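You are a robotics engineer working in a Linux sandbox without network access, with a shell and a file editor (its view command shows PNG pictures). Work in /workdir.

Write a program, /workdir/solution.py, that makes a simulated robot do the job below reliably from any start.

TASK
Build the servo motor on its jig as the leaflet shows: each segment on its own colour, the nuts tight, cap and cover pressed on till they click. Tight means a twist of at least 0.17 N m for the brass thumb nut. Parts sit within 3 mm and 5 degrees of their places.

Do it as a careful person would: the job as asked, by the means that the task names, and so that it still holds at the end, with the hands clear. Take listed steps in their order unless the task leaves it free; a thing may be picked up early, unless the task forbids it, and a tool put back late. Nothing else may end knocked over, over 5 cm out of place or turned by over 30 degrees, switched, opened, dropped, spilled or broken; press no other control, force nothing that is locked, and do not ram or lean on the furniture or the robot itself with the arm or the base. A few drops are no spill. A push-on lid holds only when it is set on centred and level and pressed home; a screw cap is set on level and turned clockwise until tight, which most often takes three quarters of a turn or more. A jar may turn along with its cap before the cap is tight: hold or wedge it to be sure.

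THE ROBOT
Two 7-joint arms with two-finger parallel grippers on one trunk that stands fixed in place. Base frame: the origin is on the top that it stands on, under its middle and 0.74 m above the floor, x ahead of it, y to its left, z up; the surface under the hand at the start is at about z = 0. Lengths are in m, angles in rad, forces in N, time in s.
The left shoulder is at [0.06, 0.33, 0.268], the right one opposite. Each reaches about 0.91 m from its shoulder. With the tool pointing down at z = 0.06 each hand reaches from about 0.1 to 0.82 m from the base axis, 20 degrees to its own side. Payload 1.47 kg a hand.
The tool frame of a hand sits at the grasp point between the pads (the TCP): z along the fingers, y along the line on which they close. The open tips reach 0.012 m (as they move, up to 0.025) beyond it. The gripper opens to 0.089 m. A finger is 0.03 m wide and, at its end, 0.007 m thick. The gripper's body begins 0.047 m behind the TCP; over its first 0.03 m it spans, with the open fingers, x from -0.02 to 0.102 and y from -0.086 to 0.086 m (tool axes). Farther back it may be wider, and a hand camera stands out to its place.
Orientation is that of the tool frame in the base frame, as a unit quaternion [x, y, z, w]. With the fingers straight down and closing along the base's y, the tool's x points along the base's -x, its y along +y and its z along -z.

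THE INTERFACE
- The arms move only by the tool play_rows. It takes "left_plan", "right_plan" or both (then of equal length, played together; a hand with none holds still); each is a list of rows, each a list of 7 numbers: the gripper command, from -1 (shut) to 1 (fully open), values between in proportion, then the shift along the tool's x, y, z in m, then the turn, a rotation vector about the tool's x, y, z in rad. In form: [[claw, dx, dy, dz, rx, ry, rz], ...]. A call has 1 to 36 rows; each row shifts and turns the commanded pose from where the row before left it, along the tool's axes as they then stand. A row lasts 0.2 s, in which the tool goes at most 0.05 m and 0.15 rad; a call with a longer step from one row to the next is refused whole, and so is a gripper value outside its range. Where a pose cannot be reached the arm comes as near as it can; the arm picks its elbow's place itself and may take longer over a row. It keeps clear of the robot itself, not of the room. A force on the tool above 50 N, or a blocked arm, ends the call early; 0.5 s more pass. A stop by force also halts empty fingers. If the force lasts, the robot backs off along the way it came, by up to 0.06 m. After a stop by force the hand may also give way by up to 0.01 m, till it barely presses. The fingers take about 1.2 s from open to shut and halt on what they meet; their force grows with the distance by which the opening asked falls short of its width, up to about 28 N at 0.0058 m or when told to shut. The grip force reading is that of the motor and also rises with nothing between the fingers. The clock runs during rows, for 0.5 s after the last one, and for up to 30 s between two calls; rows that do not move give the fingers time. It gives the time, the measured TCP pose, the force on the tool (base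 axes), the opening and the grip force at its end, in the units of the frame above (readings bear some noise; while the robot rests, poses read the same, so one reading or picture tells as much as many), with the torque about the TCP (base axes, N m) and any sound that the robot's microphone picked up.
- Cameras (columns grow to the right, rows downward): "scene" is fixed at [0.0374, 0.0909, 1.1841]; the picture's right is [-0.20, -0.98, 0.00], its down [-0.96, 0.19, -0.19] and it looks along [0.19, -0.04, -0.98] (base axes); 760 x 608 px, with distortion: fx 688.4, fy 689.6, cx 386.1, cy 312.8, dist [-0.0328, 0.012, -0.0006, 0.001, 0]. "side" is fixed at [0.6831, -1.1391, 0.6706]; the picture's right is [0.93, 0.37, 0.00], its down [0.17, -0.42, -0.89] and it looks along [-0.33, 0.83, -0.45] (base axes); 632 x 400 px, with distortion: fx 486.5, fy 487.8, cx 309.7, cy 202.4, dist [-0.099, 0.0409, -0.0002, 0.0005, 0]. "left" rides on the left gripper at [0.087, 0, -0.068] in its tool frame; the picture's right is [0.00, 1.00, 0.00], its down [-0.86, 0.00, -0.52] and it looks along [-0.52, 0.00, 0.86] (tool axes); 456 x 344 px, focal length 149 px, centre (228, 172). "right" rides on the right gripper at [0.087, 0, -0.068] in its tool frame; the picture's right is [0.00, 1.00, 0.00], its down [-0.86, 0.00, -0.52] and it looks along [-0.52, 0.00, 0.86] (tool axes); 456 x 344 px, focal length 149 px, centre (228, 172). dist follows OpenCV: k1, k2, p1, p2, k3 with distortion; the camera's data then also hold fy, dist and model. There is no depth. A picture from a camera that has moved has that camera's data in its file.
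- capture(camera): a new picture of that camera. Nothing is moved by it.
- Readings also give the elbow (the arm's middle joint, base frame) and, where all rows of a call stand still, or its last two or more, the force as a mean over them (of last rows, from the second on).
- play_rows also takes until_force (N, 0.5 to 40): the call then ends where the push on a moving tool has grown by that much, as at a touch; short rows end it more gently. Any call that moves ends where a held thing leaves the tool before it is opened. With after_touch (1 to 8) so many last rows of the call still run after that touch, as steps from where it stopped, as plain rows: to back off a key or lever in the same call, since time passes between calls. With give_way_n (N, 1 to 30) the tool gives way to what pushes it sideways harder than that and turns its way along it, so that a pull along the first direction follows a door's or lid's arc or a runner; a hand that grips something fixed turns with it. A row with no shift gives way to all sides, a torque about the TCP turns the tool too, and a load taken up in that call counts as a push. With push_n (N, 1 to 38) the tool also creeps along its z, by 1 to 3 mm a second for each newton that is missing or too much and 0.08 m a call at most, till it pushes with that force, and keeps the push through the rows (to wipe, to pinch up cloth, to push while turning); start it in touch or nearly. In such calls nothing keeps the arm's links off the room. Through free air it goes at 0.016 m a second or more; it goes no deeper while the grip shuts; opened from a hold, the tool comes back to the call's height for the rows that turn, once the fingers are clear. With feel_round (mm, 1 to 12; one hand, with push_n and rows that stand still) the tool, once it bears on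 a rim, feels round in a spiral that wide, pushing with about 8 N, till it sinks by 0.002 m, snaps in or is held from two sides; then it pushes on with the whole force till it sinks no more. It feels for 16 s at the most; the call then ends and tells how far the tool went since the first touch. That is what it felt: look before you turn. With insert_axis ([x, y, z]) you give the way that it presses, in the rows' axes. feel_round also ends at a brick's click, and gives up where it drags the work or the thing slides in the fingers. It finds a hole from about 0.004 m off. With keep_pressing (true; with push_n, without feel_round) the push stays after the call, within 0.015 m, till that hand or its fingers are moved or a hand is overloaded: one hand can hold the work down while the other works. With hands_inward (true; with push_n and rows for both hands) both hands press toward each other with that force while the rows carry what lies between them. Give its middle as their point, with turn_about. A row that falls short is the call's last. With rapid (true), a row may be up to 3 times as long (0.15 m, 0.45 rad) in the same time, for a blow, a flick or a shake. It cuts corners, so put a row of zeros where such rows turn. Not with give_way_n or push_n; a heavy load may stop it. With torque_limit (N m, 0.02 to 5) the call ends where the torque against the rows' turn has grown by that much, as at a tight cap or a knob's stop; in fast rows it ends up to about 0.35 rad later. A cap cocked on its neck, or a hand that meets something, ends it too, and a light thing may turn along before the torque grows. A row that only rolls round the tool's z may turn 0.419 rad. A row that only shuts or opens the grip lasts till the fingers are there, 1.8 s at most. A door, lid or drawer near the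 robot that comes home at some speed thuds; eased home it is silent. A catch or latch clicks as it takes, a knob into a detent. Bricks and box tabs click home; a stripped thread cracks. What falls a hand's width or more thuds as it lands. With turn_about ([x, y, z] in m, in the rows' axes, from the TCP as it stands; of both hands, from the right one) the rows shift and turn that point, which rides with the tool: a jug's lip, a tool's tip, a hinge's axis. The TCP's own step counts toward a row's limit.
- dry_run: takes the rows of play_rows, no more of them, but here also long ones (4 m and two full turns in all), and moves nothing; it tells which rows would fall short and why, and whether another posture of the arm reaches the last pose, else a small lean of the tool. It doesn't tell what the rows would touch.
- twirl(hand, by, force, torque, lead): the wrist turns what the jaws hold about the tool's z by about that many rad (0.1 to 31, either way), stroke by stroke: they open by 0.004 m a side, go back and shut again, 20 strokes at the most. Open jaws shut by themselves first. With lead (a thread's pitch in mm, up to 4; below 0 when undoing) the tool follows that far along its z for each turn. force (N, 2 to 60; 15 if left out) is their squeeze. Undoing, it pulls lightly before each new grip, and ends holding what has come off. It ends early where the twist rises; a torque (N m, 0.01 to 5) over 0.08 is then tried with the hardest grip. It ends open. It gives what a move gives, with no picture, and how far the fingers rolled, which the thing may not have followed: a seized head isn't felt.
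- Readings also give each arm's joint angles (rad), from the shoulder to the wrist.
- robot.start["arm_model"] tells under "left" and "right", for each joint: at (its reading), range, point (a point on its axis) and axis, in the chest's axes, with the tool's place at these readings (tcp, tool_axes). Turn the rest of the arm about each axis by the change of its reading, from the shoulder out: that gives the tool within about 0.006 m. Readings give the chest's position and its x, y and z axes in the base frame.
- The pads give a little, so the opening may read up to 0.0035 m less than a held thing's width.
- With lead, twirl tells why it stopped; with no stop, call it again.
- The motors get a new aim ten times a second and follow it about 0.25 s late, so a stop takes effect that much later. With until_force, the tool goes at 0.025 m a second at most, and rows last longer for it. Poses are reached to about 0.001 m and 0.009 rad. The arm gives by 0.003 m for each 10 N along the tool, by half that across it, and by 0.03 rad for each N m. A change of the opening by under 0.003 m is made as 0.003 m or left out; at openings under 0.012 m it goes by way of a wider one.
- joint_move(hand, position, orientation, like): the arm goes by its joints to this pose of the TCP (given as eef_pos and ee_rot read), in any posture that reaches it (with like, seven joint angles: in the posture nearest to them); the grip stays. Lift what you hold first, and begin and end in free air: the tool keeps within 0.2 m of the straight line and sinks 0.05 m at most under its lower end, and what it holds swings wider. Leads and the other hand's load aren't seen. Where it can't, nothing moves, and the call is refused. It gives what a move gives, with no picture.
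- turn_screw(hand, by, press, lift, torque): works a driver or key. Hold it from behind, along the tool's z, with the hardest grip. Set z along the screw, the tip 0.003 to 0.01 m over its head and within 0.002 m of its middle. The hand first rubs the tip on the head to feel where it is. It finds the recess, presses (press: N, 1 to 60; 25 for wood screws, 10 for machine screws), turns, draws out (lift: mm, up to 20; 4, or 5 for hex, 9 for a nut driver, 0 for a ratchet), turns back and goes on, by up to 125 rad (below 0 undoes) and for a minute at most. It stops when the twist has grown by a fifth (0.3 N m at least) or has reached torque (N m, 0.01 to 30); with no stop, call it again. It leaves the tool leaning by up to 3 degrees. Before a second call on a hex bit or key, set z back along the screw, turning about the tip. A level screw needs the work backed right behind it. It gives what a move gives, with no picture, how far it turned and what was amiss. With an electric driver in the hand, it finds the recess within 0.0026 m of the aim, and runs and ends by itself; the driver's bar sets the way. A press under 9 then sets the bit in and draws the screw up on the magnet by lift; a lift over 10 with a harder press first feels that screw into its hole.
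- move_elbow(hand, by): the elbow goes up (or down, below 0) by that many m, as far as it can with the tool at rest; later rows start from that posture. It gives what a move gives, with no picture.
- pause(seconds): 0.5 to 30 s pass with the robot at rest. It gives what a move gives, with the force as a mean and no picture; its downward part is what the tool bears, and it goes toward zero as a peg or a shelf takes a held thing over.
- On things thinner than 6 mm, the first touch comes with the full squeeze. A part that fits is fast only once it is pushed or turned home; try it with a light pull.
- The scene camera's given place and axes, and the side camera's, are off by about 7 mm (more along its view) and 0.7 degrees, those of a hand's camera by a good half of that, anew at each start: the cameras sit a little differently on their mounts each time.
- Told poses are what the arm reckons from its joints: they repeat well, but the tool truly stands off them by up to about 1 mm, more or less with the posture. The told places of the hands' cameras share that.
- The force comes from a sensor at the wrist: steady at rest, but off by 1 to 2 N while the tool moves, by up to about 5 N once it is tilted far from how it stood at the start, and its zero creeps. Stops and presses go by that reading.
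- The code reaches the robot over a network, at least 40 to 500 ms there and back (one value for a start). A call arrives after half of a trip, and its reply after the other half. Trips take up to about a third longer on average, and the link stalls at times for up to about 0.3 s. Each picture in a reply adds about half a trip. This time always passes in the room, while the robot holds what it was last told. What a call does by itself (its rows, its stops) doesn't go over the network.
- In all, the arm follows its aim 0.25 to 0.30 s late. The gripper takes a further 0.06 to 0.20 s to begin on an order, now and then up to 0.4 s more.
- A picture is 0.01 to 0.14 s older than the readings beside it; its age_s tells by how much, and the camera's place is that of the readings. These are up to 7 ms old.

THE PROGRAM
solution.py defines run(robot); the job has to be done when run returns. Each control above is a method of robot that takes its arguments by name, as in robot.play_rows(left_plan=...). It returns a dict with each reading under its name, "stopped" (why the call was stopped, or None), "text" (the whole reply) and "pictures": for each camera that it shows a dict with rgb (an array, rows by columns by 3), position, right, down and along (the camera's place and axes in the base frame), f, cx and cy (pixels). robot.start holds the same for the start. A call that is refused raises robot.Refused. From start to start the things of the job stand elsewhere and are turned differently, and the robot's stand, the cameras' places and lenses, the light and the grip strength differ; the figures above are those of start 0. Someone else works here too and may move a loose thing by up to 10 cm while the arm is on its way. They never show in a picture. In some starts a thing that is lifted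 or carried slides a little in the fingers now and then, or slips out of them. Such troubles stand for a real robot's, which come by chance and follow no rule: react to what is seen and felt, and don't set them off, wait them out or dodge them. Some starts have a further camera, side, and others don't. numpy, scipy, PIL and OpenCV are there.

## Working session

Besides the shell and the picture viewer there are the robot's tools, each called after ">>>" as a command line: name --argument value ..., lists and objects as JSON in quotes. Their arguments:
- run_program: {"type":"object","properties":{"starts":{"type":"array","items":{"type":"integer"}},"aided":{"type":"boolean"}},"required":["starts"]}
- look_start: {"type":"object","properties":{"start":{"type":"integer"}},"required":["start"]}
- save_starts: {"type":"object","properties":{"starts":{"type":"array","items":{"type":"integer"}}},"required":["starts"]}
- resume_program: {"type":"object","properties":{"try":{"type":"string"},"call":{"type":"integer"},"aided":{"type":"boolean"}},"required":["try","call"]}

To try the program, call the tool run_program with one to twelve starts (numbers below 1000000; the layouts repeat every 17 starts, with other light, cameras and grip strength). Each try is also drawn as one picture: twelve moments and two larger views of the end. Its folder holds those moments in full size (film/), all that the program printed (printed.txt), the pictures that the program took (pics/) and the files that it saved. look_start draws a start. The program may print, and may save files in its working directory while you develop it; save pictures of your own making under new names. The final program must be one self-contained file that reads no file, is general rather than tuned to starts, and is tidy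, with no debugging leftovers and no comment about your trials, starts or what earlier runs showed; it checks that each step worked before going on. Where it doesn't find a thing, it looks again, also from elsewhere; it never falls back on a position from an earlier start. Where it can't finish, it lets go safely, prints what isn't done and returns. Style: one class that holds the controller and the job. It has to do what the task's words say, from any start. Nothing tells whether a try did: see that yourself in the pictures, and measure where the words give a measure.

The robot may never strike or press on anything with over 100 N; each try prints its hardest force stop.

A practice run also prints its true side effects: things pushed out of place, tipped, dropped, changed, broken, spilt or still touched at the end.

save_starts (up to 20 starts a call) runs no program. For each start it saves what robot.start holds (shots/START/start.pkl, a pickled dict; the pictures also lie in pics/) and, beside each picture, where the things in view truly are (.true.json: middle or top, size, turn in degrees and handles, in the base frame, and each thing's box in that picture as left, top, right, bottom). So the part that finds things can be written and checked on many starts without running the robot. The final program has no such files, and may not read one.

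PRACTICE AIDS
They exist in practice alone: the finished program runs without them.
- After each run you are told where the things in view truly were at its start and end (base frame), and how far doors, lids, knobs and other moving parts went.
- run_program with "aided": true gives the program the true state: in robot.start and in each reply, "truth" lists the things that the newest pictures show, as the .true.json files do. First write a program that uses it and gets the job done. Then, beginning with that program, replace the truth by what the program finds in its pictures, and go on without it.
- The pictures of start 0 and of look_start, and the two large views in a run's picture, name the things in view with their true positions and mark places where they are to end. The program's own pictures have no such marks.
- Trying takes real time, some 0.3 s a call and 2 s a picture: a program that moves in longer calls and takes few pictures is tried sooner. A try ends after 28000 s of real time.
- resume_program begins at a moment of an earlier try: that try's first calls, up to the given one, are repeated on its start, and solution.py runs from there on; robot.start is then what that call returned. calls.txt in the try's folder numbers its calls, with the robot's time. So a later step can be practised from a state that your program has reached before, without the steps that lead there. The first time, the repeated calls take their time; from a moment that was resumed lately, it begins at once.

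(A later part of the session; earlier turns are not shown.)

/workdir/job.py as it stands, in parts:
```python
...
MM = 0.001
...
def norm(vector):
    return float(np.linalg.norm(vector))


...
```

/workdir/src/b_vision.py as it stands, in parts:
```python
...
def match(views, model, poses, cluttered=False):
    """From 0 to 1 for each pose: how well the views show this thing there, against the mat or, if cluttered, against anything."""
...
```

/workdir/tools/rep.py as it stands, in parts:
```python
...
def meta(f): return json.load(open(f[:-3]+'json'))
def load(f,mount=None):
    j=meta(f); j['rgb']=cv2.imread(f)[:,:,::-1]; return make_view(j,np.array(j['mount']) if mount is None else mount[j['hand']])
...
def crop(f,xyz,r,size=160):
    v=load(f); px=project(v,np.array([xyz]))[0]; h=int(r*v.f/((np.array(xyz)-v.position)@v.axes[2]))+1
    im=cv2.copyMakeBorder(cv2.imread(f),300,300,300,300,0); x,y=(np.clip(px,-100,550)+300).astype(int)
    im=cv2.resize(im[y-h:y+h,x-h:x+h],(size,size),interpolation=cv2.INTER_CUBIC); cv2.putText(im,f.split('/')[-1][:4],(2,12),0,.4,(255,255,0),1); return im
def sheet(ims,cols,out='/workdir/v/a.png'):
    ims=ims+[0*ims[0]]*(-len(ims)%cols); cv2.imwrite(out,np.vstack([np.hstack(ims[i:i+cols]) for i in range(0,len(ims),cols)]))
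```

>>> run_program --starts '[2040,2041,2042,2045,2047,2048,2050,2056]' --aided true

```text
start 2040: the program ran to its end; ended at 2179 s after 863 calls; force stops 0; side effects: none; picture: runs/051_start2040/film.png
truly, at the start (base frame, m): motor bearing middle [0.169, 0.106, 0.005], turned 122.0 degrees; motor bearing middle [0.465, 0.078, 0.005], turned -80.0 degrees; yellow stator segment middle [0.329, 0.353, 0.026], turned 98.0 degrees; green stator segment middle [0.44, -0.007, 0.026], turned -22.0 degrees; red stator segment middle [0.354, 0.257, 0.026], turned 170.0 degrees; yellow stator segment middle [0.247, 0.526, 0.026], turned -173.0 degrees; green stator segment middle [0.209, 0.354, 0.026], turned 116.0 degrees; red stator segment middle [0.291, 0.172, 0.026], turned -33.0 degrees; orange bus ring middle [0.452, 0.333, 0.005], turned 64.0 degrees; blue stator housing middle [0.151, -0.071, 0.034], turned -170.0 degrees; servo rotor middle [0.079, -0.17, 0.07], turned -94.0 degrees; front shield middle [0.426, -0.364, 0.014], turned 91.0 degrees; brown lip seal middle [0.292, -0.245, 0.005], turned -33.0 degrees; black shaft spacer middle [0.548, -0.343, 0.005], turned 97.0 degrees; toothed pulley middle [0.143, -0.433, 0.011], turned 170.0 degrees; brass thumb nut middle [0.248, -0.102, 0.007], turned -54.0 degrees
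truly, at the end (base frame, m): motor bearing middle [0.34, 0.0, 0.033], turned 167.0 degrees; yellow stator segment middle [0.34, -0.032, 0.054], turned -90.0 degrees; green stator segment middle [0.368, -0.016, 0.054], turned -29.0 degrees; red stator segment middle [0.313, -0.016, 0.054], turned -149.0 degrees; yellow stator segment middle [0.339, 0.031, 0.054], turned 88.0 degrees; red stator segment middle [0.368, 0.015, 0.054], turned 30.0 degrees; orange bus ring middle [0.34, 0.0, 0.08], turned 61.0 degrees; blue stator housing middle [0.34, 0.0, 0.062], turned -180.0 degrees; servo rotor middle [0.34, 0.0, 0.099], turned -93.0 degrees; front shield middle [0.336, -0.007, 0.105], turned 150.0 degrees; brown lip seal middle [0.34, 0.0, 0.119], turned -2.0 degrees; toothed pulley middle [0.341, 0.0, 0.147], turned -98.0 degrees; brass thumb nut middle [0.313, -0.047, 0.112], turned -102.0 degrees; brass thumb nut middle [0.313, 0.047, 0.112], turned 98.0 degrees; brass thumb nut middle [0.394, 0.0, 0.112], turned -168.0 degrees; red shaft cap middle [0.34, 0.0, 0.166], turned -98.0 degrees
[put down green segment] | SLIP yellow segment after 11s foot 23 d_jig 163 | -> [-0.6 15.2 26. ] tilt 0 | [put down green segment] | SLIP green segment after 5s foot 73 d_jig 103 | -> [ -5.5 -10.6  26. ] tilt 0 | [put down green segment] | [over green segment [0.1 0.8 2.2] tilt 0] | SLIP ring after 11s foot 131 d_jig 48 | -> [ 2.1 96.5  5. ] tilt 0 | [over bearing [1.  0.4 6.1] tilt 0] | SLIP cover after 9s foot 14 d_jig 238
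built 20 calls 863 sim 2179.2 real 2583

start 2041: the program ran to its end; ended at 1921 s after 697 calls; force stops 0; side effects: none; picture: runs/051_start2041/film.png
truly, at the start (base frame, m): motor bearing middle [0.415, 0.511, 0.005], turned 90.0 degrees; motor bearing middle [0.149, 0.433, 0.005], turned 52.0 degrees; yellow stator segment middle [0.256, 0.605, 0.026], turned -27.0 degrees; green stator segment middle [0.319, 0.46, 0.026], turned -93.0 degrees; red stator segment middle [0.386, 0.264, 0.026], turned -166.0 degrees; yellow stator segment middle [0.258, 0.251, 0.026], turned 132.0 degrees; green stator segment middle [0.341, 0.56, 0.026], turned 105.0 degrees; red stator segment middle [0.308, 0.315, 0.026], turned -146.0 degrees; orange bus ring middle [0.583, 0.515, 0.005], turned -129.0 degrees; blue stator housing middle [0.121, -0.12, 0.034], turned -114.0 degrees; servo rotor middle [0.274, -0.052, 0.07], turned -87.0 degrees; front shield middle [0.571, -0.186, 0.014], turned -148.0 degrees; brown lip seal middle [0.247, -0.371, 0.005], turned 78.0 degrees; black shaft spacer middle [0.241, 0.089, 0.005], turned 29.0 degrees; toothed pulley middle [0.365, -0.288, 0.011], turned -151.0 degrees; brass thumb nut middle [0.433, 0.058, 0.007], turned 83.0 degrees
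truly, at the end (base frame, m): motor bearing middle [0.34, 0.15, 0.033], turned 46.0 degrees; motor bearing middle [0.34, 0.15, 0.097], turned -24.0 degrees; yellow stator segment middle [0.34, 0.182, 0.054], turned 91.0 degrees; green stator segment middle [0.368, 0.134, 0.054], turned -29.0 degrees; red stator segment middle [0.367, 0.166, 0.054], turned 28.0 degrees; yellow stator segment middle [0.339, 0.119, 0.054], turned -88.0 degrees; green stator segment middle [0.313, 0.166, 0.054], turned 150.0 degrees; red stator segment middle [0.312, 0.134, 0.054], turned -151.0 degrees; orange bus ring middle [0.34, 0.15, 0.08], turned 156.0 degrees; blue stator housing middle [0.34, 0.15, 0.062], turned -112.0 degrees; servo rotor middle [0.34, 0.15, 0.099], turned -57.0 degrees; front shield middle [0.348, 0.15, 0.105], turned -90.0 degrees; brown lip seal middle [0.34, 0.15, 0.119], turned 155.0 degrees; black shaft spacer middle [0.34, 0.15, 0.131], turned -91.0 degrees; toothed pulley middle [0.339, 0.15, 0.147], turned -106.0 degrees; brass thumb nut middle [0.313, 0.103, 0.112], turned 137.0 degrees
pressed True -0.1
built 20 calls 697 sim 1921.1 real 2061

start 2042: the program ran to its end; ended at 1947 s after 735 calls; force stops 0; side effects: none; picture: runs/051_start2042/film.png
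truly, at the start (base frame, m): motor bearing middle [0.484, 0.38, 0.005], turned -80.0 degrees; motor bearing middle [0.327, 0.025, 0.005], turned 163.0 degrees; yellow stator segment middle [0.315, 0.113, 0.026], turned -75.0 degrees; green stator segment middle [0.434, 0.155, 0.026], turned 58.0 degrees; red stator segment middle [0.456, 0.043, 0.026], turned -122.0 degrees; yellow stator segment middle [0.385, 0.006, 0.026], turned 121.0 degrees; green stator segment middle [0.402, 0.329, 0.026], turned -2.0 degrees; red stator segment middle [0.157, 0.081, 0.026], turned 82.0 degrees; orange bus ring middle [0.615, 0.306, 0.005], turned 141.0 degrees; blue stator housing middle [0.397, -0.437, 0.034], turned 170.0 degrees; servo rotor middle [0.295, -0.313, 0.07], turned -175.0 degrees; front shield middle [0.437, -0.573, 0.014], turned 89.0 degrees; brown lip seal middle [0.305, -0.5, 0.005], turned -7.0 degrees; black shaft spacer middle [0.229, -0.229, 0.005], turned 91.0 degrees; toothed pulley middle [0.221, -0.381, 0.011], turned -20.0 degrees; brass thumb nut middle [0.154, -0.161, 0.007], turned 178.0 degrees
truly, at the end (base frame, m): motor bearing middle [0.34, -0.1, 0.033], turned -96.0 degrees; motor bearing middle [0.34, -0.1, 0.097], turned 144.0 degrees; yellow stator segment middle [0.34, -0.131, 0.054], turned -89.0 degrees; green stator segment middle [0.367, -0.116, 0.054], turned -30.0 degrees; red stator segment middle [0.313, -0.116, 0.054], turned -149.0 degrees; yellow stator segment middle [0.34, -0.069, 0.054], turned 90.0 degrees; green stator segment middle [0.313, -0.084, 0.054], turned 150.0 degrees; red stator segment middle [0.368, -0.085, 0.054], turned 30.0 degrees; orange bus ring middle [0.341, -0.1, 0.08], turned 81.0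 degrees; blue stator housing middle [0.34, -0.1, 0.062], turned -131.0 degrees; servo rotor middle [0.34, -0.1, 0.099], turned -129.0 degrees; front shield middle [0.335, -0.107, 0.105], turned 150.0 degrees; brown lip seal middle [0.34, -0.1, 0.119], turned 68.0 degrees; black shaft spacer middle [0.34, -0.1, 0.131], turned 122.0 degrees; toothed pulley middle [0.34, -0.1, 0.147], turned 40.0 degrees; brass thumb nut middle [0.313, -0.147, 0.112], turned 135.0 degrees
pressed True -0.6 | pressed True -0.9
built 20 calls 735 sim 1946.9 real 2509

start 2045: the program ran to its end; ended at 2246 s after 853 calls; force stops 0; side effects: none; picture: runs/051_start2045/film.png
truly, at the start (base frame, m): motor bearing middle [0.487, 0.329, 0.005], turned 20.0 degrees; motor bearing middle [0.228, 0.028, 0.005], turned -48.0 degrees; yellow stator segment middle [0.332, -0.252, 0.026], turned -64.0 degrees; green stator segment middle [0.161, -0.018, 0.026], turned -78.0 degrees; red stator segment middle [0.502, 0.123, 0.026], turned -104.0 degrees; yellow stator segment middle [0.23, 0.129, 0.026], turned 116.0 degrees; green stator segment middle [0.31, 0.288, 0.026], turned -77.0 degrees; red stator segment middle [0.351, -0.047, 0.026], turned -63.0 degrees; orange bus ring middle [0.544, 0.218, 0.005], turned 119.0 degrees; blue stator housing middle [0.424, -0.445, 0.034], turned 40.0 degrees; servo rotor middle [0.312, -0.403, 0.07], turned -32.0 degrees; front shield middle [0.46, -0.625, 0.014], turned 162.0 degrees; brown lip seal middle [0.103, -0.527, 0.005], turned -104.0 degrees; black shaft spacer middle [0.481, -0.326, 0.005], turned 116.0 degrees; toothed pulley middle [0.291, -0.521, 0.011], turned 92.0 degrees; brass thumb nut middle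 [0.432, -0.204, 0.007], turned 39.0 degrees
truly, at the end (base frame, m): motor bearing middle [0.34, -0.15, 0.033], turned 7.0 degrees; motor bearing middle [0.34, -0.15, 0.097], turned -83.0 degrees; yellow stator segment middle [0.341, -0.118, 0.054], turned 89.0 degrees; green stator segment middle [0.313, -0.134, 0.054], turned 152.0 degrees; red stator segment middle [0.313, -0.166, 0.054], turned -150.0 degrees; yellow stator segment middle [0.34, -0.181, 0.054], turned -91.0 degrees; green stator segment middle [0.368, -0.166, 0.054], turned -29.0 degrees; red stator segment middle [0.367, -0.134, 0.054], turned 30.0 degrees; orange bus ring middle [0.34, -0.15, 0.08], turned 76.0 degrees; blue stator housing middle [0.34, -0.15, 0.062], turned 101.0 degrees; servo rotor middle [0.34, -0.15, 0.099], turned 14.0 degrees; front shield middle [0.348, -0.15, 0.105], turned -90.0 degrees; brown lip seal middle [0.34, -0.15, 0.119], turned -7.0 degrees; black shaft spacer middle [0.34, -0.15, 0.131], turned -3.0 degrees; toothed pulley middle [0.34, -0.15, 0.147], turned 168.0 degrees; brass thumb nut middle [0.313, -0.197, 0.112], turned 84.0 degrees
[put down yellow segment] | SLIP seal after 3s foot 7 d_jig 449 | -> [-1.3  4.8  5. ] tilt 0 | pressed 4.8 | the seal is not in its place | [put down seal] | SLIP seal after 4s foot 7 d_jig 228 | -> [ 0.  -0.3  5. ] tilt 0 | pressed 0.3 | pressed True -0.2
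built 20 calls 853 sim 2245.8 real 2753

start 2047: the program ran to its end; ended at 2236 s after 994 calls; force stops 0; side effects: none; picture: runs/051_start2047/film.png
truly, at the start (base frame, m): motor bearing middle [0.363, -0.122, 0.005], turned -96.0 degrees; motor bearing middle [0.181, -0.057, 0.005], turned -23.0 degrees; yellow stator segment middle [0.264, 0.297, 0.026], turned 68.0 degrees; green stator segment middle [0.255, -0.08, 0.026], turned 5.0 degrees; red stator segment middle [0.293, 0.159, 0.026], turned -18.0 degrees; yellow stator segment middle [0.437, -0.18, 0.026], turned 167.0 degrees; green stator segment middle [0.34, -0.055, 0.026], turned 33.0 degrees; red stator segment middle [0.199, -0.25, 0.026], turned -99.0 degrees; orange bus ring middle [0.474, 0.098, 0.005], turned -50.0 degrees; blue stator housing middle [0.214, -0.446, 0.034], turned -51.0 degrees; servo rotor middle [0.346, -0.581, 0.07], turned 140.0 degrees; front shield middle [0.485, -0.609, 0.014], turned -1.0 degrees; brown lip seal middle [0.281, -0.348, 0.005], turned -128.0 degrees; black shaft spacer middle [0.151, -0.703, 0.005], turned 81.0 degrees; toothed pulley middle [0.373, -0.759, 0.011], turned 178.0 degrees; brass thumb nut middle [0.235, -0.639, 0.007], turned 48.0 degrees
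truly, at the end (base frame, m): motor bearing middle [0.34, -0.25, 0.097], turned -142.0 degrees; motor bearing middle [0.34, -0.25, 0.033], turned -83.0 degrees; yellow stator segment middle [0.34, -0.219, 0.054], turned 91.0 degrees; green stator segment middle [0.367, -0.266, 0.054], turned -28.0 degrees; red stator segment middle [0.313, -0.265, 0.054], turned -150.0 degrees; yellow stator segment middle [0.341, -0.282, 0.054], turned -90.0 degrees; green stator segment middle [0.313, -0.235, 0.054], turned 149.0 degrees; red stator segment middle [0.367, -0.234, 0.054], turned 29.0 degrees; orange bus ring middle [0.34, -0.25, 0.08], turned -79.0 degrees; blue stator housing middle [0.34, -0.25, 0.062], turned -87.0 degrees; servo rotor middle [0.34, -0.25, 0.099], turned -154.0 degrees; front shield middle [0.336, -0.243, 0.105], turned 30.0 degrees; brown lip seal middle [0.34, -0.25, 0.119], turned -23.0 degrees; black shaft spacer middle [0.34, -0.25, 0.131], turned 171.0 degrees; toothed pulley middle [0.34, -0.25, 0.147], turned -107.0 degrees; brass thumb nut middle [0.394, -0.25, 0.112], turned 111.0 degrees
the fingers did not close on the bearing | the bearing is no longer where it was seen | SLIP red segment after 8s foot 14 d_jig 295 | -> [47.5 48.5 26. ] tilt 0 | SLIP yellow segment after 12s foot 130 d_jig 56 | -> [85.7 22.7  9. ] tilt 90 | the fingers met something on their way to the yellow segment | drag yellow segment right -18.1 | [put down yellow segment] | [put down yellow segment] | [put down red segment] | [over rotor [ 1.  -0.6 18.8] tilt 3] | the rotor does not go into its place | [put down rotor] | SLIP housing after 5s foot 24 d_jig 246 | -> [-29.9  31.6  34. ] tilt 0 | [put down cover] | pressed True -0.4 | pressed True -0.7
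built 20 calls 994 sim 2236.2 real 2419

start 2048: the program ran to its end; ended at 1917 s after 748 calls; force stops 0; side effects: none; picture: runs/051_start2048/film.png
truly, at the start (base frame, m): motor bearing middle [0.219, 0.23, 0.005], turned 40.0 degrees; motor bearing middle [0.361, 0.411, 0.005], turned 145.0 degrees; yellow stator segment middle [0.374, 0.261, 0.026], turned 163.0 degrees; green stator segment middle [0.441, 0.046, 0.026], turned 25.0 degrees; red stator segment middle [0.447, 0.418, 0.026], turned -63.0 degrees; yellow stator segment middle [0.311, 0.313, 0.026], turned 4.0 degrees; green stator segment middle [0.508, 0.536, 0.026], turned -144.0 degrees; red stator segment middle [0.516, 0.318, 0.026], turned -69.0 degrees; orange bus ring middle [0.61, 0.403, 0.005], turned 76.0 degrees; blue stator housing middle [0.496, -0.274, 0.034], turned -108.0 degrees; servo rotor middle [0.295, -0.183, 0.07], turned 100.0 degrees; front shield middle [0.37, -0.482, 0.014], turned -80.0 degrees; brown lip seal middle [0.248, -0.414, 0.005], turned 142.0 degrees; black shaft spacer middle [0.264, -0.047, 0.005], turned 165.0 degrees; toothed pulley middle [0.2, -0.481, 0.011], turned 1.0 degrees; brass thumb nut middle [0.201, -0.315, 0.007], turned 118.0 degrees
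truly, at the end (base frame, m): motor bearing middle [0.34, 0.05, 0.097], turned 29.0 degrees; motor bearing middle [0.34, 0.05, 0.033], turned 115.0 degrees; yellow stator segment middle [0.34, 0.081, 0.054], turned 91.0 degrees; green stator segment middle [0.313, 0.066, 0.054], turned 150.0 degrees; red stator segment middle [0.367, 0.066, 0.054], turned 30.0 degrees; yellow stator segment middle [0.34, 0.018, 0.054], turned -90.0 degrees; green stator segment middle [0.368, 0.034, 0.054], turned -30.0 degrees; red stator segment middle [0.313, 0.034, 0.054], turned -151.0 degrees; orange bus ring middle [0.341, 0.049, 0.08], turned 1.0 degrees; blue stator housing middle [0.34, 0.05, 0.062], turned -59.0 degrees; servo rotor middle [0.34, 0.05, 0.099], turned 116.0 degrees; front shield middle [0.336, 0.057, 0.105], turned 29.0 degrees; brown lip seal middle [0.34, 0.05, 0.119], turned -106.0 degrees; black shaft spacer middle [0.34, 0.05, 0.131], turned 138.0 degrees; toothed pulley middle [0.34, 0.05, 0.147], turned 107.0 degrees; brass thumb nut middle [0.313, 0.003, 0.112], turned 157.0 degrees
[put down green segment] | the shield is no longer where it was seen | [grasp spacer [ 2.7 -0.2  0. ] tilt 0] | [over spacer [ 2.8  0.1 -0.5] tilt 0] | pressed True 0.1 | pressed True -0.4
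built 20 calls 748 sim 1916.5 real 2239

start 2050: the program ran to its end; ended at 1951 s after 845 calls; force stops 0; side effects: none; picture: runs/051_start2050/film.png
truly, at the start (base frame, m): motor bearing middle [0.407, 0.021, 0.005], turned -63.0 degrees; motor bearing middle [0.083, -0.063, 0.005], turned -129.0 degrees; yellow stator segment middle [0.306, 0.001, 0.026], turned 96.0 degrees; green stator segment middle [0.191, -0.115, 0.026], turned 174.0 degrees; red stator segment middle [0.2, 0.095, 0.026], turned 165.0 degrees; yellow stator segment middle [0.232, 0.344, 0.026], turned -80.0 degrees; green stator segment middle [0.178, 0.207, 0.026], turned -4.0 degrees; red stator segment middle [0.26, 0.261, 0.026], turned 41.0 degrees; orange bus ring middle [0.294, 0.124, 0.005], turned 145.0 degrees; blue stator housing middle [0.106, -0.542, 0.034], turned -34.0 degrees; servo rotor middle [0.385, -0.13, 0.07], turned -141.0 degrees; front shield middle [0.422, -0.55, 0.014], turned 165.0 degrees; brown lip seal middle [0.139, -0.13, 0.005], turned 32.0 degrees; black shaft spacer middle [0.185, -0.393, 0.005], turned -119.0 degrees; toothed pulley middle [0.386, -0.431, 0.011], turned 89.0 degrees; brass thumb nut middle [0.14, -0.041, 0.007], turned -79.0 degrees
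truly, at the end (base frame, m): motor bearing middle [0.29, -0.15, 0.033], turned -35.0 degrees; motor bearing middle [0.29, -0.15, 0.097], turned -99.0 degrees; yellow stator segment middle [0.29, -0.119, 0.054], turned 91.0 degrees; green stator segment middle [0.263, -0.134, 0.054], turned 149.0 degrees; red stator segment middle [0.262, -0.165, 0.054], turned -150.0 degrees; yellow stator segment middle [0.289, -0.181, 0.054], turned -89.0 degrees; green stator segment middle [0.318, -0.166, 0.054], turned -30.0 degrees; red stator segment middle [0.317, -0.134, 0.054], turned 29.0 degrees; orange bus ring middle [0.29, -0.149, 0.08], turned 134.0 degrees; blue stator housing middle [0.29, -0.15, 0.062], turned 70.0 degrees; servo rotor middle [0.29, -0.15, 0.099], turned 176.0 degrees; front shield middle [0.299, -0.15, 0.105], turned -89.0 degrees; brown lip seal middle [0.29, -0.15, 0.119], turned 9.0 degrees; toothed pulley middle [0.29, -0.15, 0.147], turned 149.0 degrees; brass thumb nut middle [0.263, -0.103, 0.112], turned -56.0 degrees; brass thumb nut middle [0.263, -0.197, 0.112], turned 98.0 degrees
[put down green segment] | [put down yellow segment] | [put down green segment] | [put down red segment] | SLIP red segment after 9s foot 14 d_jig 383 | -> [ 20.5 -23.1   9. ] tilt 90 | [put down red segment] | [put down red segment] | [put down red segment] | [over red segment [0.1 2.3 0.2] tilt 180] | [done red segment [-1.  -1.5] dz 0 tilt 180] | the housing is no longer where it was seen | pressed True -0.4
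built 20 calls 845 sim 1950.8 real 2154

start 2056: the program ran to its end; ended at 2325 s after 848 calls; force stops 0; side effects: none; picture: runs/051_start2056/film.png
truly, at the start (base frame, m): motor bearing middle [0.583, 0.27, 0.005], turned -107.0 degrees; motor bearing middle [0.222, 0.08, 0.005], turned -29.0 degrees; yellow stator segment middle [0.171, 0.345, 0.026], turned 131.0 degrees; green stator segment middle [0.297, -0.226, 0.026], turned -57.0 degrees; red stator segment middle [0.386, 0.201, 0.026], turned -26.0 degrees; yellow stator segment middle [0.577, 0.14, 0.026], turned 153.0 degrees; green stator segment middle [0.444, 0.176, 0.026], turned -47.0 degrees; red stator segment middle [0.336, 0.035, 0.026], turned 87.0 degrees; orange bus ring middle [0.374, 0.356, 0.005], turned 176.0 degrees; blue stator housing middle [0.416, -0.362, 0.034], turned -85.0 degrees; servo rotor middle [0.188, -0.306, 0.07], turned -35.0 degrees; front shield middle [0.321, -0.642, 0.014], turned 165.0 degrees; brown lip seal middle [0.242, -0.439, 0.005], turned 160.0 degrees; black shaft spacer middle [0.288, -0.435, 0.005], turned -179.0 degrees; toothed pulley middle [0.504, -0.472, 0.011], turned 62.0 degrees; brass thumb nut middle [0.508, -0.404, 0.007], turned -32.0 degrees
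truly, at the end (base frame, m): motor bearing middle [0.34, -0.1, 0.097], turned -169.0 degrees; motor bearing middle [0.34, -0.1, 0.033], turned 16.0 degrees; yellow stator segment middle [0.341, -0.068, 0.054], turned 90.0 degrees; green stator segment middle [0.367, -0.115, 0.054], turned -31.0 degrees; red stator segment middle [0.368, -0.084, 0.054], turned 31.0 degrees; green stator segment middle [0.313, -0.084, 0.054], turned 150.0 degrees; red stator segment middle [0.313, -0.115, 0.054], turned -149.0 degrees; orange bus ring middle [0.34, -0.1, 0.08], turned 102.0 degrees; blue stator housing middle [0.34, -0.1, 0.062], turned 19.0 degrees; servo rotor middle [0.34, -0.1, 0.099], turned -6.0 degrees; front shield middle [0.349, -0.1, 0.105], turned -89.0 degrees; brown lip seal middle [0.34, -0.1, 0.119], turned -127.0 degrees; black shaft spacer middle [0.34, -0.1, 0.131], turned -105.0 degrees; toothed pulley middle [0.34, -0.1, 0.147], turned 121.0 degrees; brass thumb nut middle [0.313, -0.053, 0.112], turned 66.0 degrees; brass thumb nut middle [0.394, -0.1, 0.112], turned 122.0 degrees
[grasp yellow segment [ 2.4 -0.6 -1.9] tilt 1] | [put down yellow segment] | [over red segment [-0.1  0.6 10.9] tilt 4] | the red segment does not go into its place | [put down red segment] | [put down yellow segment] | [put down green segment] | the ring is no longer where it was seen | SLIP housing after 12s foot 97 d_jig 139 | -> [-54.1 -37.5  34. ] tilt 0 | pressed True -0.3
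built 20 calls 848 sim 2325.1 real 2493
```

```bash
cd /workdir && grep -a "## fallen red segment" runs/051_start2050/log.txt | cut -c1-150; grep -a -B1 "## inspect red" runs/051_start2050/log.txt | cut -c1-100; cat > tools/t5.py <<'E'
from rep import *
ims=[]
L=open('/workdir/runs/051_start2050/log.txt',errors='ignore').read().split('\n')
for i,l in enumerate(L):
    m=re.match(r'## fallen red segment call (\d+) (\w+) \[(.*?)\]',l)
    if m: ims.append(crop(f'/workdir/runs/051_start2050/{int(m[1]):04d}_look.png',np.r_[np.array(m[3].split(),float)[:2],51 if m[2]!='lying' else 15]*MM,.036,300))
    if l.startswith('## inspect red'):
        f=f'/workdir/runs/051_start2050/{int(L[i-1].split()[0]):04d}_look.png'; v=load(f); t=min((t for t in meta(f)['truth'] if 'red stator' in t['name']),key=lambda t:norm(t['centre'][:2]-v.position[:2]))
        ims.append(crop(f,np.r_[t['centre'][:2],.051],.036,300))
sheet([cv2.convertScaleAbs(i,alpha=1.6) for i in ims[:8]],4)
E
python3 tools/t5.py
```

```text
## fallen red segment call 305 lying [332.3 211.  131.1] foot 0  true (array([331., 210.,   9.]), 90, 132.0)
## fallen red segment call 323 lying [350.  295.8  89.4] foot 0  true (array([350., 296.,   9.]), 90, 90.0)
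## fallen red segment call 344 upright [349.2 299.  448.9] foot 0  true (array([350., 296.,  26.]), 180, -91.0)
## fallen red segment call 362 upright [353.4 297.  314.1] foot 0  true (array([352., 297.,  26.]), 180, -45.0)
167 capture right
## inspect red segment right shift [-1. -1.] err [0.5 1. ] -0.9 0
--
279 capture left
## inspect red segment left shift [3.5 1.2] err [1.  1.2] -0.3 0
```

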